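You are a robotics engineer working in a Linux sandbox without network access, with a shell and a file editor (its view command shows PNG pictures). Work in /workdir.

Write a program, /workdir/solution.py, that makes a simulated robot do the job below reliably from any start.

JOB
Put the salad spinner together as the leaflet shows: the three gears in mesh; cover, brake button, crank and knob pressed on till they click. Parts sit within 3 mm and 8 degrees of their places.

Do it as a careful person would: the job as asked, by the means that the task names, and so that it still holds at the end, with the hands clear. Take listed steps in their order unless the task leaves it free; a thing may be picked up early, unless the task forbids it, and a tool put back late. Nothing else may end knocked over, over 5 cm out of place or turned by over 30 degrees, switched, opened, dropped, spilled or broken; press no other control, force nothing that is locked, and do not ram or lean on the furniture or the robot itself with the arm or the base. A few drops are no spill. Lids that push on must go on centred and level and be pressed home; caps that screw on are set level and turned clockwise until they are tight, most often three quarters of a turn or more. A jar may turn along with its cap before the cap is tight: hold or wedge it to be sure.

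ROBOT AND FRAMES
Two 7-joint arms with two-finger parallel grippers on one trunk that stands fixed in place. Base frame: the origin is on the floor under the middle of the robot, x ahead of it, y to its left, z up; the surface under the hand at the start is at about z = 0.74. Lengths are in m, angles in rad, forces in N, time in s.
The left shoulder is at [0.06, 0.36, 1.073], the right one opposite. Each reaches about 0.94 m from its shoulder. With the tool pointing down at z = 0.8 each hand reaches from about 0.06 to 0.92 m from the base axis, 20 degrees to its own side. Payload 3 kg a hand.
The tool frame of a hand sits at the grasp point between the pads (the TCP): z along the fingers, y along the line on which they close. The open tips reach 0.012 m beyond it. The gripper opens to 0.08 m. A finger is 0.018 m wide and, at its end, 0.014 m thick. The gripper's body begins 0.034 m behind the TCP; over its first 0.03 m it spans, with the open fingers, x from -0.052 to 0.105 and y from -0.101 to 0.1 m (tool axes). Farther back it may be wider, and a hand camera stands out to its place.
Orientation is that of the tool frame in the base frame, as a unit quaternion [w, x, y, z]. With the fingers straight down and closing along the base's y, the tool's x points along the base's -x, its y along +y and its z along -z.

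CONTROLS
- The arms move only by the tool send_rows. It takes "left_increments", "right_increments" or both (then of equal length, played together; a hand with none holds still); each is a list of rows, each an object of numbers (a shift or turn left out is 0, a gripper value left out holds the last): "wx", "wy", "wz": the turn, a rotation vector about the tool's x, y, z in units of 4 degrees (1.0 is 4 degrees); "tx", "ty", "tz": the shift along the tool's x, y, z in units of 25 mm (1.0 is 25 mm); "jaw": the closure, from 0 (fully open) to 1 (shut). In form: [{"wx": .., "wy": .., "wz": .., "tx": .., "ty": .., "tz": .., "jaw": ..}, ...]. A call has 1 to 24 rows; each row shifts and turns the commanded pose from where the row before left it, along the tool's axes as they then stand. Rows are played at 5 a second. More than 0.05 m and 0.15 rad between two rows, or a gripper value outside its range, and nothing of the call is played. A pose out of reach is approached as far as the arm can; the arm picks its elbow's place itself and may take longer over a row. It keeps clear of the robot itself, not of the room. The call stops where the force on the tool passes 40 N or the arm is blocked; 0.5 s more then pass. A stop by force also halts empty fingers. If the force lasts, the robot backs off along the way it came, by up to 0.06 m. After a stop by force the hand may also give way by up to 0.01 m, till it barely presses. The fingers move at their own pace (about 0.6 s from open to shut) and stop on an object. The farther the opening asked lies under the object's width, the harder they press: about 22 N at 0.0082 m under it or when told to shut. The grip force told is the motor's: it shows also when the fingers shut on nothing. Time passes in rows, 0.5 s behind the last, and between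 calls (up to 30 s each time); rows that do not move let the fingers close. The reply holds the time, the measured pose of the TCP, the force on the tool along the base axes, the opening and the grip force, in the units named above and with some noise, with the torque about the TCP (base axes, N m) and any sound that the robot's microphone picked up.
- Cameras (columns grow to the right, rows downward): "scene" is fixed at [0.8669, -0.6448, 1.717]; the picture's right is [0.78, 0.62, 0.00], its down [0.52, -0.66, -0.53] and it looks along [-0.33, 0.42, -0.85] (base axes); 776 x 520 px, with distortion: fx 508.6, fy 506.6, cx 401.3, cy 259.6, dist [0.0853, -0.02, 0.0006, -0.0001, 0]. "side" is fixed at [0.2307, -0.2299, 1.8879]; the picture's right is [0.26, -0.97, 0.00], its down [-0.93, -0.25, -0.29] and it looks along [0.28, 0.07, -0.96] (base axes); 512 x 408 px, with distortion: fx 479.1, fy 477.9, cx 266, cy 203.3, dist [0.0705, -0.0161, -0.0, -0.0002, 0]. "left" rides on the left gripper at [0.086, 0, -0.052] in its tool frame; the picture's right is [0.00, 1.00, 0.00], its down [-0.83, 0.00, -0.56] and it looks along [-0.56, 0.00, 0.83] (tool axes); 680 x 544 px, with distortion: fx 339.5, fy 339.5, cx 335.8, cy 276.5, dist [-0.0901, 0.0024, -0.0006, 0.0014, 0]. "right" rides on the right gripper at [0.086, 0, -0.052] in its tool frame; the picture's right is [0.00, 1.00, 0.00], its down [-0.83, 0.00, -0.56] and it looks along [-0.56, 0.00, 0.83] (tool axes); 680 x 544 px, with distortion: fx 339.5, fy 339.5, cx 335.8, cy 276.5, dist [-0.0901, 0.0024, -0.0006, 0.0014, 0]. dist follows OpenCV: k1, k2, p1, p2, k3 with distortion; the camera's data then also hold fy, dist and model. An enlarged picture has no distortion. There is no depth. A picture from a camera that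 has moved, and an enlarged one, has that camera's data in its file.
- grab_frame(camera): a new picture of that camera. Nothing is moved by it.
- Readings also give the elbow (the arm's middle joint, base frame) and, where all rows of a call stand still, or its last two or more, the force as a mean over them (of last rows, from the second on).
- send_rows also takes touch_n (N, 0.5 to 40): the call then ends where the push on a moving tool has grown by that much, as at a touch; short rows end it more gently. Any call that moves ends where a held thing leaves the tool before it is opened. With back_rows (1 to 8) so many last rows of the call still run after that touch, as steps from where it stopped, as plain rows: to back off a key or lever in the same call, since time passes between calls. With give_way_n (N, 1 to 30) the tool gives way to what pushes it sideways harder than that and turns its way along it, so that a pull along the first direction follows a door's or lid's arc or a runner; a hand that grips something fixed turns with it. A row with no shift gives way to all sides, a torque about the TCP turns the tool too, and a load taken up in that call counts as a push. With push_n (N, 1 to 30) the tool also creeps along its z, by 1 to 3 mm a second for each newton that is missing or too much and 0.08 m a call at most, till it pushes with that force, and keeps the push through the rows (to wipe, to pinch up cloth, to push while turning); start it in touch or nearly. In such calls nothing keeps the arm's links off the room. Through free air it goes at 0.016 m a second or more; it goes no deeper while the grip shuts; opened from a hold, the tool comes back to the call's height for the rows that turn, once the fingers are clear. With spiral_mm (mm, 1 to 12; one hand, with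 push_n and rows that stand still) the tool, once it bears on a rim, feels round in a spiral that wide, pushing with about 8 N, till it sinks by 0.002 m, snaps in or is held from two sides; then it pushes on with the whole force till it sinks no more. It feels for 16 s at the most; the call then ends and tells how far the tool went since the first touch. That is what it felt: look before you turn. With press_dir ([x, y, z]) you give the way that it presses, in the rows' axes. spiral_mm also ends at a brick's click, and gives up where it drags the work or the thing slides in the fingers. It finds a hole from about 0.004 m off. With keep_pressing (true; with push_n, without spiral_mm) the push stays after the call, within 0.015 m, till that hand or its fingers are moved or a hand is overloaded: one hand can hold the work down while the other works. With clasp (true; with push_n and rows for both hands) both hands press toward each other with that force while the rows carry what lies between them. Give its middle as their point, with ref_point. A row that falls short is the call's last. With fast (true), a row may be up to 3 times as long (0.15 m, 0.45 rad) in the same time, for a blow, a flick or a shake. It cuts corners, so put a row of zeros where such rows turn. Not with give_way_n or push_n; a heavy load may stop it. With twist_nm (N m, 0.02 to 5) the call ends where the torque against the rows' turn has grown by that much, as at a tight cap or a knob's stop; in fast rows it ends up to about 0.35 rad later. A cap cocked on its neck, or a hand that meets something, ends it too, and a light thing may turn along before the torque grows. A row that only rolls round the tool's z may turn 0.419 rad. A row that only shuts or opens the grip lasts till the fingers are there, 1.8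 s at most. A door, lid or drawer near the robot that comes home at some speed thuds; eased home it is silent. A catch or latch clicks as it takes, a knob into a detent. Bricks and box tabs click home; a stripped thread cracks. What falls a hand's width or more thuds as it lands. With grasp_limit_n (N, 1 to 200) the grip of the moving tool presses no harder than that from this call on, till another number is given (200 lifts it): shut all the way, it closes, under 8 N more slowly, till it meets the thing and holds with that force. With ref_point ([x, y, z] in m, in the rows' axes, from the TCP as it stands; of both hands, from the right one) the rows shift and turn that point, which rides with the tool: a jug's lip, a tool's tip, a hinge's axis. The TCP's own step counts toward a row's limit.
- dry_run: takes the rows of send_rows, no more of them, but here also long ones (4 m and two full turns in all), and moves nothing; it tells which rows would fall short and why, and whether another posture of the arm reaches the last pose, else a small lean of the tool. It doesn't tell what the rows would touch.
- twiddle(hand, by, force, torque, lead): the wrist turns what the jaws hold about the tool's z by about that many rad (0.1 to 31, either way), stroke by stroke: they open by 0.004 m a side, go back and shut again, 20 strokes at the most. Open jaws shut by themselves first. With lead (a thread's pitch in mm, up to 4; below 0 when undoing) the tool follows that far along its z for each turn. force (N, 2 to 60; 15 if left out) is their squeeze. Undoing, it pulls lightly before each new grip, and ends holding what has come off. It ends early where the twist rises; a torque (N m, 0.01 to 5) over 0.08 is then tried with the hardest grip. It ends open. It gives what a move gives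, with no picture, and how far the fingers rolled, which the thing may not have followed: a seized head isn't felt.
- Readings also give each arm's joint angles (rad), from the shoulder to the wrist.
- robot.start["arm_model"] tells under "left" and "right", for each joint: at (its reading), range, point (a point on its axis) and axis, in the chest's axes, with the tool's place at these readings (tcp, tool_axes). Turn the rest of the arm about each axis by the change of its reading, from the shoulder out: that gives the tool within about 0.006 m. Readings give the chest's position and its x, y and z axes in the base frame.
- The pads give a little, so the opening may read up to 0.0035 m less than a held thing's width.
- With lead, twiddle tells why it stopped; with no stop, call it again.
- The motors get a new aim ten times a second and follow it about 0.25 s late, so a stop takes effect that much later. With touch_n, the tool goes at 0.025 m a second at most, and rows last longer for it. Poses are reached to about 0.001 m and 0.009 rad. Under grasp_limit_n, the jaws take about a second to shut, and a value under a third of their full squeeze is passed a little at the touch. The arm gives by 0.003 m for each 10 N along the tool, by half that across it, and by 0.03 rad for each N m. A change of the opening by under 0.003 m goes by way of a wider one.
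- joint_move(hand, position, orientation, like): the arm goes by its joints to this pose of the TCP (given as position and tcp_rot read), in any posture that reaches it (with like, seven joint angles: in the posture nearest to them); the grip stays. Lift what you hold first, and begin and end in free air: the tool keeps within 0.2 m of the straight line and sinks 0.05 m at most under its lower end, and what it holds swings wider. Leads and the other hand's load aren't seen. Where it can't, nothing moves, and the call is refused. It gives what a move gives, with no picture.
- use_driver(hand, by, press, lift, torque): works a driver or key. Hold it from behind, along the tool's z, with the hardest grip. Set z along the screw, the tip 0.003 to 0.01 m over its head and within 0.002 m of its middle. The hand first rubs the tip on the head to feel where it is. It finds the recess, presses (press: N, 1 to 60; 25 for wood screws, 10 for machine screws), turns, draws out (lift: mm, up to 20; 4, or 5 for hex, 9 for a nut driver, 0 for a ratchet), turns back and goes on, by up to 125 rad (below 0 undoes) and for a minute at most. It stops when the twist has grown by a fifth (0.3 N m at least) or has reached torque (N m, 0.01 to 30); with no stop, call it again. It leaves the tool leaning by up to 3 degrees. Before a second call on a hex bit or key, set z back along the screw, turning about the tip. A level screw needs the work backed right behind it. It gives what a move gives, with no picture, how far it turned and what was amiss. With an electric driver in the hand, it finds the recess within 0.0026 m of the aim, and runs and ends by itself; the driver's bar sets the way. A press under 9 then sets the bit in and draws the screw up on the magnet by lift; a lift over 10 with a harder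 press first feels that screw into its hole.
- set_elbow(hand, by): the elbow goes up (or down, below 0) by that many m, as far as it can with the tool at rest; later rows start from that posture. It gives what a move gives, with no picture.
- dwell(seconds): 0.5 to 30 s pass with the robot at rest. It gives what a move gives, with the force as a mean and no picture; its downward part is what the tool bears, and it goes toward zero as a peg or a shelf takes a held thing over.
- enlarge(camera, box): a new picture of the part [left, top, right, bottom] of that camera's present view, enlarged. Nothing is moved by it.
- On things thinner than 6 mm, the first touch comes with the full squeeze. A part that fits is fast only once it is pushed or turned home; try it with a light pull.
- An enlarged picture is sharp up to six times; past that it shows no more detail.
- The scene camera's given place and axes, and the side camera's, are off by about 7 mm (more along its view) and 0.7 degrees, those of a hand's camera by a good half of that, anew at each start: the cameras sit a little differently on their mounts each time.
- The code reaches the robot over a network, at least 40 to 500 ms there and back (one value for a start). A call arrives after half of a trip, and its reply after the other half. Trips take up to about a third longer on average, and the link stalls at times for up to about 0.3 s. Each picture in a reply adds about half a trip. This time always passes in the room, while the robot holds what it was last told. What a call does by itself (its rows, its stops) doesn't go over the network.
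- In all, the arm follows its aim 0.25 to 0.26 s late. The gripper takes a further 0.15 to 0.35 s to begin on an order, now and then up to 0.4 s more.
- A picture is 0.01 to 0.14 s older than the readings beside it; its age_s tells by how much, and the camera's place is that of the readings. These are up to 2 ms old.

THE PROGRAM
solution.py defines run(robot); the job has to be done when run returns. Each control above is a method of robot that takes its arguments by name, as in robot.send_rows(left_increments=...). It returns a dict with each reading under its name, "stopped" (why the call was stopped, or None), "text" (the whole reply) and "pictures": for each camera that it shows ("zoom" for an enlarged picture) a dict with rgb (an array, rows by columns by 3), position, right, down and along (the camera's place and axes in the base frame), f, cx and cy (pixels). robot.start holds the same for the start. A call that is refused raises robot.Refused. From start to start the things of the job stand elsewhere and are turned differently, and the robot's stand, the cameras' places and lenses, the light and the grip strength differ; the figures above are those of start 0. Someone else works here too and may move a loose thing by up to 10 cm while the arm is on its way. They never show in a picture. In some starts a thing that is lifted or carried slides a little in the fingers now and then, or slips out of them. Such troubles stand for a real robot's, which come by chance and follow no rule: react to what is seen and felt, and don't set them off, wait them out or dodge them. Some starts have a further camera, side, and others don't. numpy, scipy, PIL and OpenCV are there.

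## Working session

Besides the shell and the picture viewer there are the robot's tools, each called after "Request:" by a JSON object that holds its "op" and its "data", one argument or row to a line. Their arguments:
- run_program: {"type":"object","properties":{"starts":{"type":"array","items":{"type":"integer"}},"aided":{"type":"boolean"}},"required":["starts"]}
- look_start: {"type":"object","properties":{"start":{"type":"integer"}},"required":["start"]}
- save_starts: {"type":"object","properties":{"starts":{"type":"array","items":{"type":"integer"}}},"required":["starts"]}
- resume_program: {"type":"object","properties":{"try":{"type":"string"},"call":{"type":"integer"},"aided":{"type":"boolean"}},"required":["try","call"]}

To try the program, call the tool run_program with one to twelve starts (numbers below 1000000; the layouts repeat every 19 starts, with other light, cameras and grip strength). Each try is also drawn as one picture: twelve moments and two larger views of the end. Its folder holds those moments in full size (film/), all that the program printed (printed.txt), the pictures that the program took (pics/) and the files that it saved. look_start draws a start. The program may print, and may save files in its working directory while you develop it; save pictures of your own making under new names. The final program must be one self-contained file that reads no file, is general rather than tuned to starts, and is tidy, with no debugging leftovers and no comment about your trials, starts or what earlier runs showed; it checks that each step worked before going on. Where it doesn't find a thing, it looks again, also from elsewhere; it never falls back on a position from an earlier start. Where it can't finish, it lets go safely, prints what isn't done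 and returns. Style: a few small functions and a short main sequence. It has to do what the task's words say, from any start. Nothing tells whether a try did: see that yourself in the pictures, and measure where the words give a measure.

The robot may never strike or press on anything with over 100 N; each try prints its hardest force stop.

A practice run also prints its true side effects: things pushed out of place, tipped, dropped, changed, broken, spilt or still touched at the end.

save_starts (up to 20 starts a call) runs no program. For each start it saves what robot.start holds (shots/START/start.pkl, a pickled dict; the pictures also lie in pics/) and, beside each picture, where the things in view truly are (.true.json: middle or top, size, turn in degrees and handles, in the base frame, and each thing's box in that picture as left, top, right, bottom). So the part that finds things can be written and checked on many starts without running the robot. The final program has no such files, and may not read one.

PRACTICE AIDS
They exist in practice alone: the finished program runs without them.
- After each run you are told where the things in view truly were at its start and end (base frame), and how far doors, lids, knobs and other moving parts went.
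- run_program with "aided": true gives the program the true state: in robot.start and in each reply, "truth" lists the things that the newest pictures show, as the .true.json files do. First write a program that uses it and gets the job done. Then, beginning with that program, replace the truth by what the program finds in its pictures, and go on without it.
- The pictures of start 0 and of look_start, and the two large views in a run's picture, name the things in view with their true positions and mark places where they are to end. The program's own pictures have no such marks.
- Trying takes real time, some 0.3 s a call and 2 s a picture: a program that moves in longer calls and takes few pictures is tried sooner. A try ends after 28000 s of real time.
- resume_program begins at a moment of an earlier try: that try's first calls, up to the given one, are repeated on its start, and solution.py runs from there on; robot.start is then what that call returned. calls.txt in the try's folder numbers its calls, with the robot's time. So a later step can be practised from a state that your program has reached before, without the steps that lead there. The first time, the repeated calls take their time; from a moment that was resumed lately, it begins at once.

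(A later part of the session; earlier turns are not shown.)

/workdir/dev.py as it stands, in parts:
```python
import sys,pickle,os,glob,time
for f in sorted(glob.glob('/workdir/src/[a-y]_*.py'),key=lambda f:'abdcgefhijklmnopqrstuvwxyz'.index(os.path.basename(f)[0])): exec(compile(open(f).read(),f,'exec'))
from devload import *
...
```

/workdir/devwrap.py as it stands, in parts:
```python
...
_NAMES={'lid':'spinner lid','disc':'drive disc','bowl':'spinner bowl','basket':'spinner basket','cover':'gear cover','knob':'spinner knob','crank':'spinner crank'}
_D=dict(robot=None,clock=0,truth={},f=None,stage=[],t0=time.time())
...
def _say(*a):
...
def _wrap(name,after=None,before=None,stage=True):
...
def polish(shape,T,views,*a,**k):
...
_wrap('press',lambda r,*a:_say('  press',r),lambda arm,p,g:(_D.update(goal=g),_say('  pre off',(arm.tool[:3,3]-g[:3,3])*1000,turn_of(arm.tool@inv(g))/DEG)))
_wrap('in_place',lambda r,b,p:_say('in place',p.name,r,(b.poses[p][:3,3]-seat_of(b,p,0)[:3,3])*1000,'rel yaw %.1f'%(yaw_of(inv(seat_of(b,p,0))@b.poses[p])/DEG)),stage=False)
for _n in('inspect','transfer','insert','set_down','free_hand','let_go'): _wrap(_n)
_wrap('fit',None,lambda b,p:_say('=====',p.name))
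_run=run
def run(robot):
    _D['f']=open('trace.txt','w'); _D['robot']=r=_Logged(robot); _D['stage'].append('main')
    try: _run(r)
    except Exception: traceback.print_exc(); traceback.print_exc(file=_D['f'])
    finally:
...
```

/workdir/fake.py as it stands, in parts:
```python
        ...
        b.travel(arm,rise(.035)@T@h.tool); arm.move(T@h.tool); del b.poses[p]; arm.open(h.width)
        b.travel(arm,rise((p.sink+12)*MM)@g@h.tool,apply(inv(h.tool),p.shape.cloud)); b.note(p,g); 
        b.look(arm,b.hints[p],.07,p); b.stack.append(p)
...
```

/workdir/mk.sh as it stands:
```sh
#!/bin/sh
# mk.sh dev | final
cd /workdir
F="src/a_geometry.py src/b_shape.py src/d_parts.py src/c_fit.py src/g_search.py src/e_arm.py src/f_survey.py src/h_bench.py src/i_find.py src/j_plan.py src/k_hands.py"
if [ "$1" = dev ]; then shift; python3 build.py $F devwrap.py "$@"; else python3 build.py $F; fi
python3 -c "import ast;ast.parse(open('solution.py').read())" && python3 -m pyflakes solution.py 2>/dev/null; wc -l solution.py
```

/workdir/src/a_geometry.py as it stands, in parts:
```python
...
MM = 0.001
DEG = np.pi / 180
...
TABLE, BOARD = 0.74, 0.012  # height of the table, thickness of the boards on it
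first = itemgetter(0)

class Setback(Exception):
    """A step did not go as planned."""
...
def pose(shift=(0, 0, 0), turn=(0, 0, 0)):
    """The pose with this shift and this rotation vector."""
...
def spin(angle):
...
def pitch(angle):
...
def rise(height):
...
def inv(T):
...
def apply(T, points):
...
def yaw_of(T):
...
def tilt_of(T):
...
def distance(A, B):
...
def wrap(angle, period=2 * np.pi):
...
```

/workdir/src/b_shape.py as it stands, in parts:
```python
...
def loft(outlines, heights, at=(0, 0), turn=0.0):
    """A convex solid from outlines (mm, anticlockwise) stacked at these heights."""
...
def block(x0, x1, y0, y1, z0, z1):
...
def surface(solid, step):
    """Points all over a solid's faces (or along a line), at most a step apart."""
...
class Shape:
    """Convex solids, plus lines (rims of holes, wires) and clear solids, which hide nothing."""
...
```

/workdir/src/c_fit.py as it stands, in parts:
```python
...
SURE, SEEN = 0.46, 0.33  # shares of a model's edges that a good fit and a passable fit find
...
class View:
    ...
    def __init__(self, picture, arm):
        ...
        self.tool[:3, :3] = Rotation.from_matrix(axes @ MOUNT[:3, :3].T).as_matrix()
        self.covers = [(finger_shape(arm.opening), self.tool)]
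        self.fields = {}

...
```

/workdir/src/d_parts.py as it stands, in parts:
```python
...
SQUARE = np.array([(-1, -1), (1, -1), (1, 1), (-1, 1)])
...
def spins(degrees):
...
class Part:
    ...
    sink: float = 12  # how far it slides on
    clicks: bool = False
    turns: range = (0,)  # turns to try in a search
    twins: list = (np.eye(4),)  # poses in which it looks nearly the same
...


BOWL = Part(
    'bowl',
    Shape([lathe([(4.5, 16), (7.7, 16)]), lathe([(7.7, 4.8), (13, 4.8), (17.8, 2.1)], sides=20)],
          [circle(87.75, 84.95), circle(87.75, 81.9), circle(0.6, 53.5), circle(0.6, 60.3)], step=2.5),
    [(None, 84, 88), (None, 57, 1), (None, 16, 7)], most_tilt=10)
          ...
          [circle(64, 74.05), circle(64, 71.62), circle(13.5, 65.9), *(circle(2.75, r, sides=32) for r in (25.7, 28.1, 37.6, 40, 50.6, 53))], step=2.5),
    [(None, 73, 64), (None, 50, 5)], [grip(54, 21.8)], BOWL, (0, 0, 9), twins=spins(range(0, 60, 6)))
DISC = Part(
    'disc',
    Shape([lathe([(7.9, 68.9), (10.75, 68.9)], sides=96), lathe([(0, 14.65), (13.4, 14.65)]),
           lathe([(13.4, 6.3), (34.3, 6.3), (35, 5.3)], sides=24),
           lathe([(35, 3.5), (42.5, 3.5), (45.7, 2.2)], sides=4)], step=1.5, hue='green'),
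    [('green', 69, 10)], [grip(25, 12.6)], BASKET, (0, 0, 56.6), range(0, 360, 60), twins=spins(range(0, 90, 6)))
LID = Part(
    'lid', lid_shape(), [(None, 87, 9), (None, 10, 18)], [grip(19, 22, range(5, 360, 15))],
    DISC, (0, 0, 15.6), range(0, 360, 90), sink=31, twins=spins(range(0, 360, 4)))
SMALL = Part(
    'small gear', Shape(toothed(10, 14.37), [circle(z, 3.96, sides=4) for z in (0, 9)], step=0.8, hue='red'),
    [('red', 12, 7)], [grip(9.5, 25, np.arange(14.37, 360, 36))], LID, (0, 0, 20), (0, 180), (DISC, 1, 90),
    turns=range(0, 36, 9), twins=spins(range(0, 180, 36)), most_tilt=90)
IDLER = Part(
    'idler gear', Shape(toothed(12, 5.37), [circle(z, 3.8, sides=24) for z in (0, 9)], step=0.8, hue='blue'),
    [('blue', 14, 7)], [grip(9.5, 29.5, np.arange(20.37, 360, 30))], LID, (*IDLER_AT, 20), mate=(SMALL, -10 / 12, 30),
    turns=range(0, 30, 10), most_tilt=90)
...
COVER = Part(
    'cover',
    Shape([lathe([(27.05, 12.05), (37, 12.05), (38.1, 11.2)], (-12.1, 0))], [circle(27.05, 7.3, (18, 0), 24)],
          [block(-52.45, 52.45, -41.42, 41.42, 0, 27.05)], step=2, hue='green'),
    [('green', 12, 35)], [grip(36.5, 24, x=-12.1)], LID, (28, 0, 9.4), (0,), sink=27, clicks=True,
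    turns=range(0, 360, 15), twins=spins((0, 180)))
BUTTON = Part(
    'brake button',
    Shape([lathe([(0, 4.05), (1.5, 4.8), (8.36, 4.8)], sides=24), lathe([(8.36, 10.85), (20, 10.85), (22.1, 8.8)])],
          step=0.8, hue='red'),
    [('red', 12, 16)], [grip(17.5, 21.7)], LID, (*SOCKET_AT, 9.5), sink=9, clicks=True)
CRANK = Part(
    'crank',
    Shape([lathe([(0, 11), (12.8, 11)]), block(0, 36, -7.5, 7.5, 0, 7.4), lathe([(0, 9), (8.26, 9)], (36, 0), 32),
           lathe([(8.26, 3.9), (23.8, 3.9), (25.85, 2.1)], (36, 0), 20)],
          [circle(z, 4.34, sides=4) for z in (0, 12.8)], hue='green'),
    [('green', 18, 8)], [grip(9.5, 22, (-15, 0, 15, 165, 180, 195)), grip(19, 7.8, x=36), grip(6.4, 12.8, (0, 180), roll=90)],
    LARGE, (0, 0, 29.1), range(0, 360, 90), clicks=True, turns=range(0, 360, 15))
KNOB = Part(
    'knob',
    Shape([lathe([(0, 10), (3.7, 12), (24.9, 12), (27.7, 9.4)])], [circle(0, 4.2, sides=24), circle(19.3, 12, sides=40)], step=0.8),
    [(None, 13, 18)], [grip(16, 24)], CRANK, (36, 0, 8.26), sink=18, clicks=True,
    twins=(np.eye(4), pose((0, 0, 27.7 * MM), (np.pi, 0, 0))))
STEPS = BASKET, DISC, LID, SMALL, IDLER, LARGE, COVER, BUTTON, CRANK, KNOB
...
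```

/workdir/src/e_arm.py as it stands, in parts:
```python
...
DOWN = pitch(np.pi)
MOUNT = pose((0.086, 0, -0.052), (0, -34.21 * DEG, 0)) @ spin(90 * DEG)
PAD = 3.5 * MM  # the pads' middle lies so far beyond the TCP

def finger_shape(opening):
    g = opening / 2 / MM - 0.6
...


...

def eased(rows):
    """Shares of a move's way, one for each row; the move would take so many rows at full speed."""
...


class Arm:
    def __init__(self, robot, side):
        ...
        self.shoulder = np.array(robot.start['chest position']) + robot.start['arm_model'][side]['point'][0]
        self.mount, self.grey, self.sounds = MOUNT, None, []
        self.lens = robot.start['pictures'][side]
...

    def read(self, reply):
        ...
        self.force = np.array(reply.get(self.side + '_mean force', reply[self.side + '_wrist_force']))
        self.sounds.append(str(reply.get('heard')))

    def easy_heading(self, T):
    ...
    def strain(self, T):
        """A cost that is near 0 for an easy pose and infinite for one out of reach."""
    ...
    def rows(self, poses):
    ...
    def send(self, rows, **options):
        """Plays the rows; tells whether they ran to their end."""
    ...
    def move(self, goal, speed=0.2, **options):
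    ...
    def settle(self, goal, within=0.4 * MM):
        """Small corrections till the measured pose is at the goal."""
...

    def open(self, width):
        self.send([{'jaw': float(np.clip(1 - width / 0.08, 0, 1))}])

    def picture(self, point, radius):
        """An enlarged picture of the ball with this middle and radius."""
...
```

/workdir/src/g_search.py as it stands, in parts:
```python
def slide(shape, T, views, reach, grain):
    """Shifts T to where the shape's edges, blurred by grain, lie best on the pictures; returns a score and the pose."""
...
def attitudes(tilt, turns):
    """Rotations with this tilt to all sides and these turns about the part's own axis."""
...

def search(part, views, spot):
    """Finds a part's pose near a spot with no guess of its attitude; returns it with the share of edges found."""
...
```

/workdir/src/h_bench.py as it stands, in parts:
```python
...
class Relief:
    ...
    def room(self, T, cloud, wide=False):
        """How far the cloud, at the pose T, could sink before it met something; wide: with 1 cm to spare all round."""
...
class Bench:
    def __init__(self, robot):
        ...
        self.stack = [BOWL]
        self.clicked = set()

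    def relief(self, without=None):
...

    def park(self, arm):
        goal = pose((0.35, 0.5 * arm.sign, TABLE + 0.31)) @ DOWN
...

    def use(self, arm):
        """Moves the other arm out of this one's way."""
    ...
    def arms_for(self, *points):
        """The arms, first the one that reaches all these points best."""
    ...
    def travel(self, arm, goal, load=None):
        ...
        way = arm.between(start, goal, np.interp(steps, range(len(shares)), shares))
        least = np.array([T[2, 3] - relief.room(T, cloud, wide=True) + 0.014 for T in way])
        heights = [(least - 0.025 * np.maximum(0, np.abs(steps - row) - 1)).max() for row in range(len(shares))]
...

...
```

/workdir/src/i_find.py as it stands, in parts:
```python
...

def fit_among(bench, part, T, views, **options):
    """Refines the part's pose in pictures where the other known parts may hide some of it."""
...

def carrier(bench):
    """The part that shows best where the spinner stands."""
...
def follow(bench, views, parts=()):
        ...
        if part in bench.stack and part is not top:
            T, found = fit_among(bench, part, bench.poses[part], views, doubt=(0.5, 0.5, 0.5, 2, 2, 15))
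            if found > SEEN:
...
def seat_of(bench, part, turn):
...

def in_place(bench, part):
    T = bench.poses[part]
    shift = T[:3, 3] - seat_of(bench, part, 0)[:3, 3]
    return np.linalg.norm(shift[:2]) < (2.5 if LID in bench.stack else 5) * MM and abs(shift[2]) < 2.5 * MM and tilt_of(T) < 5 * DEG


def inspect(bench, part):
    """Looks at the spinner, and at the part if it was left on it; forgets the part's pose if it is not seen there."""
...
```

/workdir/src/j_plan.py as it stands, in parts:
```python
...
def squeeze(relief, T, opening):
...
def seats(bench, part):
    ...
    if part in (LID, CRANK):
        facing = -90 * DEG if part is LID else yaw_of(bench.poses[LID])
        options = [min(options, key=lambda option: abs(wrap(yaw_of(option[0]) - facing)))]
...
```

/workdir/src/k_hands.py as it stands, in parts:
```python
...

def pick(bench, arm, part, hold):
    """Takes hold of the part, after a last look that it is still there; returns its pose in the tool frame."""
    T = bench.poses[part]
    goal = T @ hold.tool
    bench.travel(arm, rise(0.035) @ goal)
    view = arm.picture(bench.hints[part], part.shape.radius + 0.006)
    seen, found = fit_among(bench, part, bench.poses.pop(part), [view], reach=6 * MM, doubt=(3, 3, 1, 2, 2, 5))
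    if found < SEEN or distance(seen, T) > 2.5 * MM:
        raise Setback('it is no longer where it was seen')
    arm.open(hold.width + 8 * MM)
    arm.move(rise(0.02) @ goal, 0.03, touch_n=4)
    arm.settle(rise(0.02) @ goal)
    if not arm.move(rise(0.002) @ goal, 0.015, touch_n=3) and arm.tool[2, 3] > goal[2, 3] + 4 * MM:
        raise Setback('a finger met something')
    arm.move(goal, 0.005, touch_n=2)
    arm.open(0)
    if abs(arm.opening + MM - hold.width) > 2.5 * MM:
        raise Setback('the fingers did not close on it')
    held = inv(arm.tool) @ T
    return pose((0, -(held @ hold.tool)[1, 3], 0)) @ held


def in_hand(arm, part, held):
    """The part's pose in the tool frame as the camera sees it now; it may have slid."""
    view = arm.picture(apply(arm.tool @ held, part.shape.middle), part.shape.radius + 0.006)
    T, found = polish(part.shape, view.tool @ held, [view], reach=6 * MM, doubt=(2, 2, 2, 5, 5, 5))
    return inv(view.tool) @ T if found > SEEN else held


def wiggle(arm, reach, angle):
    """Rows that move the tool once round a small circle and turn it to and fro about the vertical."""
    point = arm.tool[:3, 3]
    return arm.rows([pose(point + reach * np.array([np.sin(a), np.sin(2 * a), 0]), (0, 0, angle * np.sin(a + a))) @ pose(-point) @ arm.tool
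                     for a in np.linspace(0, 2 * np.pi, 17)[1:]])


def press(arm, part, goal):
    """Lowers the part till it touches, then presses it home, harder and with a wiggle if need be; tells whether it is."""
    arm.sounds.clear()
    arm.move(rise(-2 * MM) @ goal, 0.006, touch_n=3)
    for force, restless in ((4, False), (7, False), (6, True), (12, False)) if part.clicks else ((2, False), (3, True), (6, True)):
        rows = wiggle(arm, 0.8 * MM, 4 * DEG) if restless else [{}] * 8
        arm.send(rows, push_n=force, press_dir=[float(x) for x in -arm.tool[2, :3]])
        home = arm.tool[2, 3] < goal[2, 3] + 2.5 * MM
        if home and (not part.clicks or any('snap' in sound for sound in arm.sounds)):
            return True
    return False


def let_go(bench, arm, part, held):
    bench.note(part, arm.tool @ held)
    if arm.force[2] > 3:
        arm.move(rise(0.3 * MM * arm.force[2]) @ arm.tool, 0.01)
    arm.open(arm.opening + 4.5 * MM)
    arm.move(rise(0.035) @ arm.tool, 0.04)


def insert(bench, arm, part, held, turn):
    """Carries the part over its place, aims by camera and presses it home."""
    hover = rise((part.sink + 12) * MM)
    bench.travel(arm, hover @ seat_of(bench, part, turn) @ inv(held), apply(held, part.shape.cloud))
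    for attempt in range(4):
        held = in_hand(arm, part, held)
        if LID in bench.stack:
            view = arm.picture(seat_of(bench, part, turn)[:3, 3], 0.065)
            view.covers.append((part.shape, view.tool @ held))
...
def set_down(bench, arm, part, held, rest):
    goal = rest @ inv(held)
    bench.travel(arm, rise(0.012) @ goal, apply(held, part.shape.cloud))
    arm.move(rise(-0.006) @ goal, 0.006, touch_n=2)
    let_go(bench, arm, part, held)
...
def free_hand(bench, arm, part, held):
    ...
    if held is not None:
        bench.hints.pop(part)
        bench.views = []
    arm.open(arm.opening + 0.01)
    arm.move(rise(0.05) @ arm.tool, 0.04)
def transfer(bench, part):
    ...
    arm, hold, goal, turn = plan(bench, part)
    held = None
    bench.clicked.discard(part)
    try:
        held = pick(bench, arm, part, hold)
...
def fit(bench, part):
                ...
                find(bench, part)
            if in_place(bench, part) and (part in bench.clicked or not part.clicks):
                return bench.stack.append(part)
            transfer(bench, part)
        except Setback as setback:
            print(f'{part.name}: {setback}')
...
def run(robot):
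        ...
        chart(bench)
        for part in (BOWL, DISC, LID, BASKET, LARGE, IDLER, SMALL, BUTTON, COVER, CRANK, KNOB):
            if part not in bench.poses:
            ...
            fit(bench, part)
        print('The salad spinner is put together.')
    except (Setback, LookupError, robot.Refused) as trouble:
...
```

```bash
cd /workdir && cat > ed.py <<'E'
def sub(f,a,b):
    f='/workdir/src/'+f+'.py' if '.' not in f else f
    s=open(f).read(); assert s.count(a)==1,(f,s.count(a),a); open(f,'w').write(s.replace(a,b))
def between(f,a,b,new):
    f='/workdir/src/'+f+'.py' if '.' not in f else f
    s=open(f).read(); i=s.index(a); j=s.index(b,i) if b else len(s); open(f,'w').write(s[:i]+new+s[j:])
E
python3 - <<'E'
from ed import *
between('e_arm','def finger_shape','def eased','''def fingers(opening, spare):
    """Both fingers as solids in the tool frame, drawn wider by spare (mm)."""
    g = opening / 2 / MM
    outlines = [SQUARE * (half + spare, (thick + spare) / 2) + (0, g + (thick + spare) / 2)
                for half, thick in ((10.5, 29), (10.5, 28), (9, 15))]
    return [loft(outlines, (-36, -19, 12), turn=turn) for turn in (0, np.pi)]


@functools.lru_cache
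def hand_cloud(opening, spare=0.0):
    """Points on the hand in the tool frame; it is drawn wider by spare (mm), and by thrice that behind the fingers."""
    w = 3 * spare
    body = [block(x0 - w, x1 + w, -y - w, y + w, z0, z1 + 2 * spare) for x0, x1, y, z0, z1 in
            ((-23, 23, 101, -125, -34), (-52, 0, 25, -92, -55), (0, 112, 20, -95, -54), (-60, 60, 60, -280, -115))]
    return np.concatenate([surface(solid, 2.5 * MM) for solid in fingers(opening, spare)]
                          + [surface(solid, 7 * MM) for solid in body])


''')
sub('c_fit',"self.covers = [(finger_shape(arm.opening), self.tool)]","self.covers = [(Shape(fingers(arm.opening - MM, 0.8), step=50), self.tool)]")
sub('e_arm',"self.mount, self.grey, self.sounds = MOUNT, None, []","self.mount, self.grey, self.sounds = MOUNT, None, ''")
sub('e_arm',"self.sounds.append(str(reply.get('heard')))","self.sounds += reply.get('heard') or ''")
sub('e_arm','''    def open(self, width):''','''    def push(self, force, rows=({},) * 8):
        """Presses straight down with this force while the rows play."""
        self.send(list(rows), push_n=force, press_dir=[float(x) for x in -self.tool[2, :3]])

    def open(self, width):''')
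sub('d_parts',"BOWL, (0, 0, 9),","BOWL, (0, 0, 8.3),")
sub('d_parts',"(0, 0, 56.6)","(0, 0, 57.7)")
sub('d_parts',"DISC, (0, 0, 15.6)","DISC, (0, 0, 15.5)")
sub('d_parts',"(0, 0, 20), (0, 180), (DISC","(0, 0, 20), (90, 270), (DISC")
sub('d_parts',"    clicks: bool = False\n","    clicks: tuple = None  # where to press it, if it clicks on\n")
sub('d_parts',"sink=27, clicks=True","sink=27, clicks=(0, 28, 27)")
sub('d_parts',"sink=9, clicks=True","sink=9, clicks=(0, 0, 22)")
sub('d_parts',"clicks=True, turns=range(0, 360, 15))","clicks=(0, 0, 13), turns=range(0, 360, 15),\n    twins=spins(range(0, 360, 3)))")
sub('d_parts',"sink=18, clicks=True","sink=18, clicks=(0, 0, 28)")
between('g_search','def search(',None,'''def best_twin(part, T, views, **options):
    """The best fit among the poses in which the part looks nearly as it does at T."""
    grain = 0.35 * MM + part.shape.radius / 100
    twins = sorted((slide(part.shape, T @ twin, views, 0, grain) for twin in part.twins), key=first, reverse=True)
    return max((polish(part.shape, T, views, **options) for _, T in twins[:2]), key=second)


def search(part, views, spot):
    """Finds a part's pose near a spot with no guess of its attitude; returns it with the share of edges found."""
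    shape = part.shape
    grain = 0.7 * MM + shape.radius / 50
    fits = []
    for tilt in (t for t in (0, 10, 20, 33, 48, 90, 180, 62, 76, 105, 120, 135, 150, 165) if t <= part.most_tilt):
        guesses = [pose(spot) @ R @ pose(-shape.middle) for R in attitudes(tilt * DEG, part.turns)]
        for _, T in sorted((slide(shape, T, views, 0.025, grain) for T in guesses), key=first, reverse=True)[:2]:
            fits.append(best_twin(part, polish(shape, T, views)[0], views))
        if max(found for _, found in fits) > SURE:
            break
    return max(fits, key=second)


''')
sub('a_geometry',"first = itemgetter(0)","first, second = itemgetter(0), itemgetter(1)")
sub('h_bench',"relief.room(T, cloud, wide=True) + 0.014 for","relief.room(T, cloud, wide=True) + (0.014 if load is None else 0.025) for")
sub('h_bench',"        self.clicked = set()\n","        self.clicked = set()\n")
sub('h_bench','''    def park(self, arm):''','''    def lose(self, part):
        """Forgets where the part was, and the survey that showed it there."""
        self.poses.pop(part, None)
        self.hints.pop(part, None)
        self.views = []

    def park(self, arm):''')
between('i_find','def fit_among','def carrier','''def fit_among(bench, part, T, views, turned=False, **options):
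    """Refines the part's pose where the other known parts may hide some of it. turned: it may have spun round."""
    own = [view.covers for view in views]
    for view in views:
        view.covers = view.covers + [(other.shape, P) for other, P in bench.poses.items() if other is not part]
    fit = polish(part.shape, T, views, **options)
    if turned:
        other = best_twin(part, T, views, **options)
        fit = other if other[1] > fit[1] + 0.04 else fit
    for view, covers in zip(views, own):
        view.covers = covers
    return fit


''')
sub('i_find',"views, doubt=(0.5, 0.5, 0.5, 2, 2, 15))","views, turned=True, doubt=(1, 1, 0.5, 3, 3, 15))")
between('i_find','def in_place','def inspect','''def in_place(bench, part):
    T = inv(bench.poses[part.base]) @ bench.poses[part]
    shift = T[:3, 3] / MM - part.seat
    return np.linalg.norm(shift[:2]) < (2.5 if LID in bench.stack else 4) and abs(shift[2]) < 2.5 and tilt_of(T) < 6 * DEG


''')
sub('j_plan',"facing = -90 * DEG if part is LID else yaw_of(bench.poses[LID])","facing = -90 * DEG if part is LID else yaw_of(bench.poses[LID]) + np.pi")
between('k_hands','def pick(','def wiggle','''def pick(bench, arm, part, hold):
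    """Takes hold of the part, after a last look that it is still there; returns its pose in the tool frame."""
    T = bench.poses[part]
    goal = T @ hold.tool
    arm.open(hold.width + 8 * MM)
    bench.travel(arm, rise(0.035) @ goal)
    view = arm.picture(bench.hints[part], part.shape.radius + 0.006)
    seen, found = fit_among(bench, part, bench.poses.pop(part), [view], reach=6 * MM, doubt=(3, 3, 1, 2, 2, 5))
    if found < SEEN or distance(seen, T) > 2.5 * MM:
        bench.lose(part)
        raise Setback('it is no longer where it was seen')
    arm.move(rise(0.02) @ goal, 0.03, touch_n=4)
    arm.settle(rise(0.02) @ goal)
    if not arm.move(rise(0.002) @ goal, 0.015, touch_n=3) and arm.tool[2, 3] > goal[2, 3] + 4 * MM:
        raise Setback('a finger met something')
    arm.move(goal, 0.005, touch_n=2)
    arm.open(0)
    if abs(arm.opening + MM - hold.width) > 2.5 * MM:
        raise Setback('the fingers did not close on it')
    held = inv(arm.tool) @ T
    return pose((0, -(held @ hold.tool)[1, 3], 0)) @ held


def in_hand(arm, part, held):
    """The part's pose in the tool frame as the camera sees it now; it may have slid."""
    view = arm.picture(apply(rise(-6 * MM) @ arm.tool @ held, part.shape.middle), part.shape.radius + 0.012)
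    fits = []
    for slid, swung in itertools.product((0, 6, 12, 18), (0, 12, -12)):
        guess = view.tool @ rise(PAD) @ pitch(swung * DEG) @ rise(slid * MM - PAD) @ held
        fits.append(polish(part.shape, guess, [view], reach=5 * MM, doubt=(2, 2, 2, 5, 5, 5)))
        if fits[-1][1] > SURE:
            break
    T, found = max(fits, key=second)
    if found < SEEN:
        raise Setback('it has shifted in the fingers')
    return inv(view.tool) @ T


''')
between('k_hands','def press(','def let_go','''def press(arm, part, goal):
    """Lowers the part till it touches and presses it home, harder only once it is nearly there; tells whether it is."""
    heard = len(arm.sounds)
    arm.move(rise(-2 * MM) @ goal, 0.006, touch_n=3)
    for force, restless in ((3, False), (4, True), (7, False), (7, True), (12, False)):
        arm.push(force, wiggle(arm, 0.8 * MM, 4 * DEG) if restless else [{}] * 8)
        gap = (arm.tool[2, 3] - goal[2, 3]) / MM
        if 'snap' in arm.sounds[heard:] and abs(gap) < 5 if part.clicks else abs(gap) < 2.5:
            return True
        if gap < -3 or restless and gap > (6 if part.clicks else 0):
            break
    return False


def press_on(bench, part):
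    """Presses with shut fingers on a part that stands in its place but may not have clicked."""
    point = apply(bench.poses[part], np.array(part.clicks) * MM)
    arm, relief = bench.use(bench.arms_for(point)[0]), bench.relief()
    goal = min((pose(point) @ turn @ rise(0.02) @ DOWN for turn in spins(range(0, 360, 15))),
               key=lambda T: arm.strain(T) + squeeze(relief, rise(-5 * MM) @ T, 0))
    arm.open(0)
    bench.travel(arm, goal)
    arm.move(rise(-0.012) @ goal, 0.006, touch_n=3)
    arm.push(8)
    arm.move(rise(0.02) @ goal, 0.03)
    bench.clicked.add(part)


''')
sub('k_hands',"hover = rise((part.sink + 12) * MM)","hover = rise((part.sink + 25) * MM)")
sub('k_hands','''    bench.travel(arm, rise(0.012) @ goal, apply(held, part.shape.cloud))
    arm.move(rise(-0.006) @ goal, 0.006, touch_n=2)''','''    bench.travel(arm, rise(0.025) @ goal, apply(held, part.shape.cloud))
    arm.move(rise(-0.008) @ goal, 0.008, touch_n=2)''')
sub('k_hands','''        bench.hints.pop(part)
        bench.views = []
''','''        bench.lose(part)
''')
sub('k_hands','''    held = None
    bench.clicked.discard(part)
''','''    held = None
''')
sub('k_hands','''            if in_place(bench, part) and (part in bench.clicked or not part.clicks):
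                return bench.stack.append(part)
            transfer(bench, part)
''','''            if distance(bench.poses[part], seat_of(bench, part, 0)) > 0.04 or not part.clicks:
                bench.clicked.discard(part)
            if in_place(bench, part) and (part in bench.clicked or not part.clicks):
                return bench.stack.append(part)
            if in_place(bench, part) or part in bench.clicked:
                press_on(bench, part)
            else:
                transfer(bench, part)
''')
sub('k_hands',"LARGE, IDLER, SMALL, BUTTON, COVER","LARGE, IDLER, BUTTON, SMALL, COVER")
sub('k_hands','''        print('The salad spinner is put''','''        if any('pop' in arm.sounds for arm in bench.arms):
            for part in (COVER, BUTTON, CRANK, KNOB):
                press_on(bench, part)
        print('The salad spinner is put''')
sub('devwrap.py',"_wrap('in_place',lambda r,b,p:_say(","_wrap('press_on',None,lambda b,p:_say('!! press_on',p.name))\n_wrap('in_place',lambda r,b,p:r and _say(")
sub('devwrap.py',"    try: _run(r)\n","    try:\n        _run(r); _verdict(r)\n        if '_extra' in globals() and KNOB in _D['bench'].stack: _extra(r)\n")
sub('devwrap.py',"_run=run\n",'''def _verdict(r):
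    t={t['name']:t for t in r.dwell(seconds=1).get('truth',[])}
    if not t: return
    t={**_D['truth'],**t}; out=[]
    def P(p):
        x=t[_NAMES.get(p.name,p.name)]; return pose(x['centre'],(0,0,x['yaw']*DEG))@pose(-p.shape.middle),x['tilt']
    for p in STEPS:
        base=BOWL if p is LID else p.base; seat=(0,0,82) if p is LID else p.seat
        out.append('%s %.1f/%d'%(p.name[:3],np.linalg.norm((inv(P(base)[0])@P(p)[0])[:3,3]*1000-seat),P(p)[1]))
    _say('VERDICT',' '.join(out),'sounds',[a.sounds for a in _D['bench'].arms])
_run=run
''')
E
cat > exp3.py <<'E'
def _extra(robot):
    b=_D['bench']; arm=b.use(b.arms_for(b.hints[KNOB])[0]); h=arm.easy_heading(b.poses[KNOB])
    def tool(p): return pose(p,(0,0,h))@DOWN
    b.travel(arm,tool(b.hints[KNOB]+(0,0,.06)))
    for step in range(12):
        t={t['name']:t for t in robot.dwell(seconds=1)['truth']}; lid=t['spinner lid']; c=np.array(lid['centre'])+apply(spin(lid['yaw']*DEG),(.046,0,0))
        k=np.array(t['spinner knob']['centre']); k[2]=.899
        _say('SWEEP rel',round(wrap((t['spinner crank']['yaw']-lid['yaw'])*DEG)/DEG),'tilt',[t[n]['tilt'] for n in('large gear','spinner knob')],'gear off',(np.array(t['large gear']['centre'])-c)[:2]*1000)
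        arm.move(tool(k+(0,0,.05))); arm.open(.036); arm.settle(tool(k+(0,0,.03)),1*MM); arm.move(tool(k),.02,touch_n=4); arm.open(0)
        c[2]=0; a=t['spinner crank']['yaw']*DEG
        p0=c+(.036*np.cos(a),.036*np.sin(a),.9)
        arm.move(tool(p0),.005)
        arm.send(arm.rows([pose(c,(0,0,s*DEG))@pose(-c)@tool(p0) for s in range(2,31,2)]))
        arm.open(.03); arm.move(rise(.04)@arm.tool,.04)
E
./mk.sh dev exp3.py; sed -i 's/(p.sink+12)/(p.sink+25)/' fake.py; (python3 fake.py 0 2 4 6 8 10 12 14 16 18 > v/f0.txt 2>&1 &  python3 fake.py 1 3 5 7 9 11 13 15 17 > v/f1.txt 2>&1; wait); cat v/f0.txt v/f1.txt | sed -E 's/ [a-z]{3}:[lr]0\/-?0//g'
```

```text
1423 solution.py
0: 145 s 12
2: idl:l15/1 cra:r15/1 148 s 12
4: idl:r15/1 153 s 11
6: idl:r15/1 154 s 11
8: crank RELAY [ 0.61 -0.2 ] 166 s 12
10: 152 s 11
12: idl:l15/1 150 s 11
14: bra:r15/1 140 s 12
16: lar:l15/-0 cra:r15/1 149 s 10
18: cra:r30/5 151 s 7
1: 154 s 12
3: 149 s 12
5: 138 s 11
7: 148 s 11
9: bas:l15/-0 dis:r15/-0 sma:l15/1 148 s 10
11: 156 s 11
13: cra:r30/2 148 s 10
15: 145 s 11
17: 156 s 12
```

Request:
{"op": "run_program", "data": {
  "starts": [2,8,9,10,11,12,14,18],
  "aided": true
}}

```text
start 2: the program ran to its end; ended at 1210 s after 666 calls; force stops 0; side effects: none; picture: runs/010_start2/film.png
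truly, at the start (base frame, m): spinner bowl middle [0.486, -0.094, 0.784], turned -94.0 degrees; spinner basket middle [0.58, 0.351, 0.786], turned -46.0 degrees; drive disc middle [0.533, 0.132, 0.775], turned 28.0 degrees; spinner lid middle [0.526, -0.293, 0.768], turned -90.0 degrees; small gear middle [0.328, 0.104, 0.744], turned 49.0 degrees; idler gear middle [0.302, 0.26, 0.745], turned 75.0 degrees; large gear middle [0.388, 0.368, 0.767], turned 64.0 degrees; gear cover middle [0.631, -0.479, 0.768], turned 179.0 degrees; brake button middle [0.616, -0.172, 0.751], turned 111.0 degrees; spinner crank middle [0.295, -0.204, 0.753], turned -43.0 degrees; spinner knob middle [0.391, -0.313, 0.766], turned -125.0 degrees; prep board middle [0.48, 0.187, 0.746], turned -87.0 degrees; prep board middle [0.484, -0.371, 0.746], turned -90.0 degrees; spinner leaflet middle [0.783, -0.134, 0.873], turned -78.0 degrees
truly, at the end (base frame, m): spinner bowl middle [0.482, -0.099, 0.784], turned -84.0 degrees; spinner basket middle [0.481, -0.099, 0.782], turned 147.0 degrees; drive disc middle [0.481, -0.099, 0.829], turned -145.0 degrees; spinner lid middle [0.481, -0.1, 0.838], turned -69.0 degrees; small gear middle [0.481, -0.099, 0.847], turned -138.0 degrees; idler gear middle [0.504, -0.108, 0.847], turned -138.0 degrees; large gear middle [0.499, -0.142, 0.863], turned 11.0 degrees; gear cover middle [0.491, -0.126, 0.851], turned -68.0 degrees; brake button middle [0.462, -0.049, 0.843], turned 100.0 degrees; spinner crank middle [0.518, -0.137, 0.883], turned 17.0 degrees; spinner knob middle [0.537, -0.132, 0.89], turned 161.0 degrees; spinner leaflet middle [0.783, -0.134, 0.873], turned -78.0 degrees; prep board middle [0.484, -0.371, 0.746],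 turned -90.0 degrees; prep board middle [0.48, 0.187, 0.746], turned -87.0 degrees
disc: it is no longer where it was seen
idler gear: it slipped out of the fingers
The salad spinner is put together.

start 8: the program ran to its end; ended at 1428 s after 729 calls; force stops 0; side effects: none; picture: runs/010_start8/film.png
truly, at the start (base frame, m): spinner bowl middle [0.68, -0.045, 0.784], turned -90.0 degrees; spinner basket middle [0.777, 0.325, 0.786], turned 88.0 degrees; drive disc middle [0.747, 0.14, 0.775], turned -170.0 degrees; spinner lid middle [0.726, -0.243, 0.768], turned -90.0 degrees; small gear middle [0.561, 0.265, 0.756], turned 70.0 degrees; idler gear middle [0.547, -0.098, 0.745], turned 97.0 degrees; large gear middle [0.568, 0.41, 0.769], turned 168.0 degrees; gear cover middle [0.812, -0.475, 0.768], turned 102.0 degrees; brake button middle [0.501, -0.271, 0.751], turned -88.0 degrees; spinner crank middle [0.54, -0.263, 0.753], turned -82.0 degrees; spinner knob middle [0.66, -0.395, 0.766], turned 127.0 degrees; prep board middle [0.684, -0.321, 0.746], turned -90.0 degrees; prep board middle [0.684, 0.231, 0.746], turned -90.0 degrees; spinner leaflet middle [0.985, -0.099, 0.873], turned -83.0 degrees
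truly, at the end (base frame, m): spinner bowl middle [0.68, -0.048, 0.784], turned -89.0 degrees; spinner basket middle [0.68, -0.048, 0.782], turned -44.0 degrees; drive disc middle [0.68, -0.048, 0.829], turned 84.0 degrees; spinner lid middle [0.68, -0.048, 0.838], turned -60.0 degrees; small gear middle [0.68, -0.048, 0.847], turned -89.0 degrees; idler gear middle [0.704, -0.053, 0.847], turned -106.0 degrees; large gear middle [0.703, -0.086, 0.863], turned 150.0 degrees; gear cover middle [0.694, -0.073, 0.851], turned -60.0 degrees; brake button middle [0.653, -0.002, 0.843], turned -77.0 degrees; spinner crank middle [0.712, -0.069, 0.883], turned 60.0 degrees; spinner knob middle [0.722, -0.052, 0.89], turned 64.0 degrees; spinner leaflet middle [0.985, -0.099, 0.873], turned -83.0 degrees; prep board middle [0.684, -0.322, 0.746], turned -90.0 degrees; prep board middle [0.684, 0.231, 0.746], turned -90.0 degrees
idler gear: it is no longer where it was seen
cover: it slipped out of the fingers
crank: it slipped out of the fingers
The salad spinner is put together.

start 9: the program ran to its end; ended at 1317 s after 767 calls; force stops 0; side effects: none; picture: runs/010_start9/film.png
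truly, at the start (base frame, m): spinner bowl middle [0.72, -0.15, 0.784], turned 2.0 degrees; spinner basket middle [0.828, 0.236, 0.784], turned -151.0 degrees; drive disc middle [0.763, 0.049, 0.775], turned 90.0 degrees; spinner lid middle [0.726, -0.343, 0.768], turned -90.0 degrees; small gear middle [0.671, 0.267, 0.756], turned 176.0 degrees; idler gear middle [0.511, 0.136, 0.745], turned -60.0 degrees; large gear middle [0.527, 0.004, 0.766], turned -89.0 degrees; gear cover middle [0.768, -0.615, 0.767], turned -78.0 degrees; brake button middle [0.633, -0.623, 0.751], turned -26.0 degrees; spinner crank middle [0.515, -0.336, 0.753], turned 161.0 degrees; spinner knob middle [0.506, -0.253, 0.754], turned 125.0 degrees; prep board middle [0.684, -0.421, 0.746], turned -90.0 degrees; prep board middle [0.684, 0.131, 0.746], turned -90.0 degrees
truly, at the end (base frame, m): spinner bowl middle [0.713, -0.155, 0.784], turned 10.0 degrees; spinner basket middle [0.713, -0.155, 0.782], turned 50.0 degrees; drive disc middle [0.713, -0.155, 0.829], turned -1.0 degrees; spinner lid middle [0.713, -0.156, 0.838], turned -104.0 degrees; small gear middle [0.713, -0.155, 0.847], turned 5.0 degrees; idler gear middle [0.727, -0.176, 0.847], turned -175.0 degrees; large gear middle [0.703, -0.2, 0.863], turned -169.0 degrees; gear cover middle [0.706, -0.183, 0.851], turned -104.0 degrees; brake button middle [0.726, -0.103, 0.843], turned -14.0 degrees; spinner crank middle [0.722, -0.196, 0.883], turned 12.0 degrees; spinner knob middle [0.742, -0.192, 0.891], turned 73.0 degrees; spinner leaflet middle [0.992, -0.155, 0.873], turned -84.0 degrees; prep board middle [0.684, -0.421, 0.746], turned -90.0 degrees; prep board middle [0.684, 0.131, 0.746], turned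 -90.0 degrees
basket: the way was blocked
basket: it has shifted in the fingers
disc: it is no longer where it was seen
cover: it is no longer where it was seen
The salad spinner is put together.

start 10: the program ran to its end; ended at 1220 s after 663 calls; force stops 0; side effects: none; picture: runs/010_start10/film.png
truly, at the start (base frame, m): spinner bowl middle [0.641, 0.002, 0.784], turned -93.0 degrees; spinner basket middle [0.722, 0.464, 0.784], turned -90.0 degrees; drive disc middle [0.623, 0.189, 0.775], turned 88.0 degrees; spinner lid middle [0.679, -0.254, 0.768], turned -89.0 degrees; small gear middle [0.497, 0.123, 0.752], turned -70.0 degrees; idler gear middle [0.447, 0.242, 0.745], turned 144.0 degrees; large gear middle [0.478, 0.378, 0.766], turned -170.0 degrees; gear cover middle [0.678, -0.473, 0.766], turned -10.0 degrees; brake button middle [0.459, -0.046, 0.751], turned 92.0 degrees; spinner crank middle [0.514, -0.471, 0.753], turned 86.0 degrees; spinner knob middle [0.468, -0.37, 0.752], turned -89.0 degrees; prep board middle [0.634, -0.271, 0.746], turned -90.0 degrees; prep board middle [0.634, 0.281, 0.746], turned -90.0 degrees; spinner leaflet middle [0.924, -0.042, 0.873], turned -100.0 degrees
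truly, at the end (base frame, m): spinner bowl middle [0.64, -0.001, 0.784], turned -88.0 degrees; spinner basket middle [0.639, -0.001, 0.782], turned 118.0 degrees; drive disc middle [0.639, -0.001, 0.829], turned -53.0 degrees; spinner lid middle [0.639, -0.001, 0.838], turned -82.0 degrees; small gear middle [0.639, -0.001, 0.847], turned -136.0 degrees; idler gear middle [0.66, -0.015, 0.847], turned 15.0 degrees; large gear middle [0.647, -0.046, 0.863], turned 132.0 degrees; gear cover middle [0.643, -0.029, 0.851], turned -82.0 degrees; brake button middle [0.631, 0.052, 0.843], turned 100.0 degrees; spinner crank middle [0.662, -0.033, 0.883], turned 42.0 degrees; spinner knob middle [0.677, -0.02, 0.89], turned 27.0 degrees; spinner leaflet middle [0.924, -0.042, 0.873], turned -100.0 degrees; prep board middle [0.634, -0.271, 0.746], turned -90.0 degrees; prep board middle [0.634, 0.281, 0.746], turned -90.0 degrees
knob: the way was blocked
knob: the way was blocked
The salad spinner is put together.

start 11: the program ran to its end; ended at 1405 s after 774 calls; force stops 0; side effects: none; picture: runs/010_start11/film.png
truly, at the start (base frame, m): spinner bowl middle [0.689, -0.045, 0.784], turned -90.0 degrees; spinner basket middle [0.809, 0.36, 0.786], turned 42.0 degrees; drive disc middle [0.728, 0.141, 0.775], turned 11.0 degrees; spinner lid middle [0.726, -0.243, 0.768], turned -90.0 degrees; small gear middle [0.583, 0.279, 0.756], turned 54.0 degrees; idler gear middle [0.547, 0.139, 0.751], turned -108.0 degrees; large gear middle [0.596, 0.434, 0.76], turned -28.0 degrees; gear cover middle [0.702, -0.431, 0.771], turned -81.0 degrees; brake button middle [0.472, -0.192, 0.75], turned 80.0 degrees; spinner crank middle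 [0.534, -0.271, 0.76], turned 166.0 degrees; spinner knob middle [0.53, -0.47, 0.754], turned -118.0 degrees; prep board middle [0.695, 0.236, 0.746], turned -93.0 degrees; prep board middle [0.684, -0.321, 0.746], turned -90.0 degrees
truly, at the end (base frame, m): spinner bowl middle [0.69, -0.049, 0.784], turned -86.0 degrees; spinner basket middle [0.69, -0.049, 0.782], turned -157.0 degrees; drive disc middle [0.689, -0.049, 0.829], turned -149.0 degrees; spinner lid middle [0.689, -0.049, 0.838], turned -41.0 degrees; small gear middle [0.689, -0.049, 0.847], turned -142.0 degrees; idler gear middle [0.713, -0.046, 0.847], turned 155.0 degrees; large gear middle [0.725, -0.079, 0.863], turned -138.0 degrees; gear cover middle [0.71, -0.068, 0.851], turned -41.0 degrees; brake button middle [0.648, -0.014, 0.843], turned 46.0 degrees; spinner crank middle [0.739, -0.066, 0.883], turned 42.0 degrees; spinner knob middle [0.754, -0.052, 0.891], turned 162.0 degrees; spinner leaflet middle [0.982, -0.067, 0.873], turned -91.0 degrees; prep board middle [0.684, -0.321, 0.746], turned -90.0 degrees; prep board middle [0.695, 0.237, 0.746], turned -93.0 degrees
basket: the way was blocked
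disc: the way was blocked
small gear: the way was blocked
large gear: the way was blocked
The salad spinner is put together.

start 12: the program ran to its end; ended at 1094 s after 593 calls; force stops 0; side effects: none; picture: runs/010_start12/film.png
truly, at the start (base frame, m): spinner bowl middle [0.486, -0.033, 0.784], turned -85.0 degrees; spinner basket middle [0.422, 0.482, 0.78], turned 31.0 degrees; drive disc middle [0.505, 0.249, 0.775], turned -104.0 degrees; spinner lid middle [0.521, -0.244, 0.768], turned -89.0 degrees; small gear middle [0.696, 0.267, 0.744], turned -86.0 degrees; idler gear middle [0.294, 0.182, 0.745], turned 51.0 degrees; large gear middle [0.334, -0.074, 0.76], turned 67.0 degrees; gear cover middle [0.558, -0.464, 0.771], turned -134.0 degrees; brake button middle [0.365, -0.306, 0.763], turned 36.0 degrees; spinner crank middle [0.302, -0.194, 0.753], turned -146.0 degrees; spinner knob middle [0.362, -0.476, 0.766], turned -90.0 degrees; prep board middle [0.48, -0.322, 0.746], turned -89.0 degrees; spinner leaflet middle [0.763, -0.003, 0.873], turned -98.0 degrees; prep board middle [0.472, 0.263, 0.746], turned -92.0 degrees
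truly, at the end (base frame, m): spinner bowl middle [0.484, -0.036, 0.784], turned -81.0 degrees; spinner basket middle [0.484, -0.036, 0.782], turned -122.0 degrees; drive disc middle [0.484, -0.036, 0.829], turned 126.0 degrees; spinner lid middle [0.484, -0.036, 0.838], turned -78.0 degrees; small gear middle [0.484, -0.036, 0.847], turned -137.0 degrees; idler gear middle [0.505, -0.048, 0.847], turned -67.0 degrees; large gear middle [0.495, -0.08, 0.863], turned 26.0 degrees; gear cover middle [0.49, -0.064, 0.851], turned -78.0 degrees; brake button middle [0.472, 0.017, 0.843], turned 51.0 degrees; spinner crank middle [0.512, -0.072, 0.883], turned 26.0 degrees; spinner knob middle [0.53, -0.063, 0.891], turned -154.0 degrees; spinner leaflet middle [0.763, -0.003, 0.873], turned -98.0 degrees; prep board middle [0.48, -0.322, 0.746], turned -89.0 degrees; prep board middle [0.472, 0.263, 0.746], turned -92.0 degrees
The salad spinner is put together.

start 14: the program ran to its end; ended at 670 s after 423 calls; force stops 0; side effects: none; picture: runs/010_start14/film.png
truly, at the start (base frame, m): spinner bowl middle [0.526, -0.143, 0.784], turned -89.0 degrees; spinner basket middle [0.618, 0.289, 0.786], turned 177.0 degrees; drive disc middle [0.584, 0.041, 0.775], turned -90.0 degrees; spinner lid middle [0.531, -0.344, 0.768], turned -172.0 degrees; small gear middle [0.348, -0.002, 0.744], turned 171.0 degrees; idler gear middle [0.408, -0.015, 0.757], turned -50.0 degrees; large gear middle [0.364, 0.174, 0.76], turned -89.0 degrees; gear cover middle [0.686, -0.516, 0.768], turned -18.0 degrees; brake button middle [0.676, -0.175, 0.751], turned 156.0 degrees; spinner crank middle [0.376, -0.322, 0.759], turned 172.0 degrees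; spinner knob middle [0.386, -0.564, 0.754], turned -108.0 degrees; prep board middle [0.534, 0.131, 0.746], turned -90.0 degrees; spinner leaflet middle [0.814, -0.065, 0.873], turned -94.0 degrees; prep board middle [0.534, -0.421, 0.746], turned -90.0 degrees
truly, at the end (base frame, m): spinner bowl middle [0.526, -0.143, 0.784], turned -89.0 degrees; spinner basket middle [0.527, -0.144, 0.782], turned -178.0 degrees; drive disc middle [0.527, -0.144, 0.829], turned -59.0 degrees; spinner lid middle [0.527, -0.143, 0.838], turned -59.0 degrees; small gear middle [0.527, -0.143, 0.847], turned -149.0 degrees; idler gear middle [0.552, -0.147, 0.847], turned 17.0 degrees; large gear middle [0.552, -0.183, 0.862], turned -51.0 degrees; gear cover middle [0.542, -0.167, 0.851], turned -59.0 degrees; brake button middle [0.676, -0.175, 0.751], turned 156.0 degrees; spinner crank middle [0.376, -0.322, 0.759], turned 172.0 degrees; spinner knob middle [0.386, -0.564, 0.754], turned -108.0 degrees; prep board middle [0.534, -0.421, 0.746], turned -90.0 degrees
brake button: there is no way to take hold of it
brake button: there is no way to take hold of it
brake button: there is no way to take hold of it
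brake button: there is no way to take hold of it
brake button: there is no way to take hold of it
brake button: there is no way to take hold of it
brake button: there is no way to take hold of it
brake button: there is no way to take hold of it
Stopped: the brake button would not go into its place. Not fitted: brake button, crank, knob

start 18: the program ran to its end; ended at 1356 s after 739 calls; force stops 0; side effects: none; picture: runs/010_start18/film.png
truly, at the start (base frame, m): spinner bowl middle [0.535, -0.091, 0.784], turned -94.0 degrees; spinner basket middle [0.601, 0.35, 0.786], turned 151.0 degrees; drive disc middle [0.576, 0.095, 0.775], turned -91.0 degrees; spinner lid middle [0.576, -0.293, 0.768], turned -90.0 degrees; small gear middle [0.465, 0.278, 0.756], turned -125.0 degrees; idler gear middle [0.368, -0.081, 0.745], turned 109.0 degrees; large gear middle [0.344, -0.155, 0.76], turned 130.0 degrees; gear cover middle [0.678, -0.472, 0.769], turned 73.0 degrees; brake button middle [0.371, -0.462, 0.751], turned 152.0 degrees; spinner crank middle [0.529, -0.565, 0.753], turned 162.0 degrees; spinner knob middle [0.39, -0.351, 0.754], turned -78.0 degrees; prep board middle [0.534, -0.371, 0.746], turned -90.0 degrees; prep board middle [0.528, 0.186, 0.746], turned -91.0 degrees; spinner leaflet middle [0.803, -0.1, 0.873], turned -93.0 degrees
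truly, at the end (base frame, m): spinner bowl middle [0.536, -0.091, 0.784], turned -91.0 degrees; spinner basket middle [0.535, -0.091, 0.782], turned -13.0 degrees; drive disc middle [0.535, -0.091, 0.829], turned 116.0 degrees; spinner lid middle [0.535, -0.092, 0.838], turned -81.0 degrees; small gear middle [0.535, -0.091, 0.847], turned 32.0 degrees; idler gear middle [0.556, -0.104, 0.847], turned 86.0 degrees; large gear middle [0.543, -0.136, 0.863], turned 126.0 degrees; gear cover middle [0.54, -0.119, 0.851], turned -81.0 degrees; brake button middle [0.527, -0.038, 0.843], turned -168.0 degrees; spinner crank middle [0.559, -0.124, 0.883], turned 37.0 degrees; spinner knob middle [0.575, -0.112, 0.891], turned -127.0 degrees; spinner leaflet middle [0.803, -0.1, 0.873], turned -93.0 degrees; prep board middle [0.534, -0.371, 0.746], turned -90.0 degrees; prep board middle [0.528, 0.186, 0.746], turned -91.0 degrees
disc: it slipped out of the fingers
disc: it slipped out of the fingers
lid: it is no longer where it was seen
cover: it slipped out of the fingers
The salad spinner is put together.
```

```bash
cd /workdir
for s in 2 8 9 10 11 12 18; do echo "$s: $(grep VERDICT runs/010_start$s/trace.txt | cut -c13-)"; grep SWEEP runs/010_start$s/trace.txt | sed -E 's/.*rel (-?[0-9]+) tilt \[([0-9]+), ([0-9]+)\].*/\1:\2/' | tr '\n' ' '; echo; done
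```

```text
2: VERDICT bas 0.0/0 dis 0.3/0 lid 0.7/0 sma 0.0/0 idl 0.6/0 lar 1.2/3 cov 0.1/0 bra 0.1/0 cra 1.9/3 kno 1.3/3 sounds ['', 'snapsnapsnapsnap']
168:3 -171:4 -151:4 -128:7 -105:5 -82:4 -60:6 -36:6 -9:6 15:6 37:7 60:7 
8: VERDICT bas 0.0/0 dis 1.1/0 lid 1.6/0 sma 1.4/0 idl 0.4/0 lar 1.4/3 cov 0.3/0 bra 0.2/0 cra 1.5/3 kno 1.2/3 sounds ['', 'snapsnapsnapsnap']
171:3 -163:4 -138:7 -112:5 -87:5 -61:6 -35:6 -11:6 15:6 38:7 63:6 93:5 
9: VERDICT bas 1.0/0 dis 1.1/0 lid 1.2/0 sma 1.0/0 idl 0.4/0 lar 1.0/3 cov 0.3/0 bra 0.9/0 cra 1.4/3 kno 1.7/3 sounds ['', 'snapsnapsnapsnap']
-172:3 -148:6 -124:7 -103:6 -82:5 -58:7 -35:7 -10:6 14:7 39:7 64:6 91:5 
10: VERDICT bas 0.0/0 dis 0.3/0 lid 0.7/0 sma 1.0/0 idl 0.2/0 lar 1.1/3 cov 0.0/0 bra 0.1/0 cra 1.5/3 kno 1.4/3 sounds ['snap', 'snapsnapsnap']
-175:3 -153:4 -127:7 -104:6 -80:6 -56:6 -31:4 -5:5 22:6 46:7 73:6 98:6 
11: VERDICT bas 1.0/0 dis 1.1/0 lid 0.7/0 sma 0.0/1 idl 0.9/0 lar 1.7/3 cov 0.8/0 bra 0.8/0 cra 1.7/3 kno 1.4/3 sounds ['', 'snapsnapsnapsnap']
174:3 -160:4 -137:7 -114:5 -93:5 -72:6 -54:7 -34:6 -13:6 11:6 33:6 57:7 
12: VERDICT bas 1.4/0 dis 1.1/0 lid 1.2/0 sma 1.0/0 idl 0.8/0 lar 1.6/4 cov 0.5/0 bra 0.1/0 cra 1.6/4 kno 1.9/4 sounds ['', 'snapsnapsnapsnap']
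169:4 -165:3 -144:7 -120:5 -97:5 -73:5 -49:7 -24:5 2:5 26:6 50:7 78:6 
18: VERDICT bas 1.0/0 dis 1.1/0 lid 1.2/0 sma 1.0/0 idl 0.6/0 lar 1.4/3 cov 0.5/0 bra 0.1/0 cra 1.6/3 kno 1.3/3 sounds ['', 'snapsnapsnapsnap']
-171:3 -147:7 -128:7 -104:6 -81:6 -58:7 -34:7 -8:5 17:6 42:7 66:6 92:5 
```

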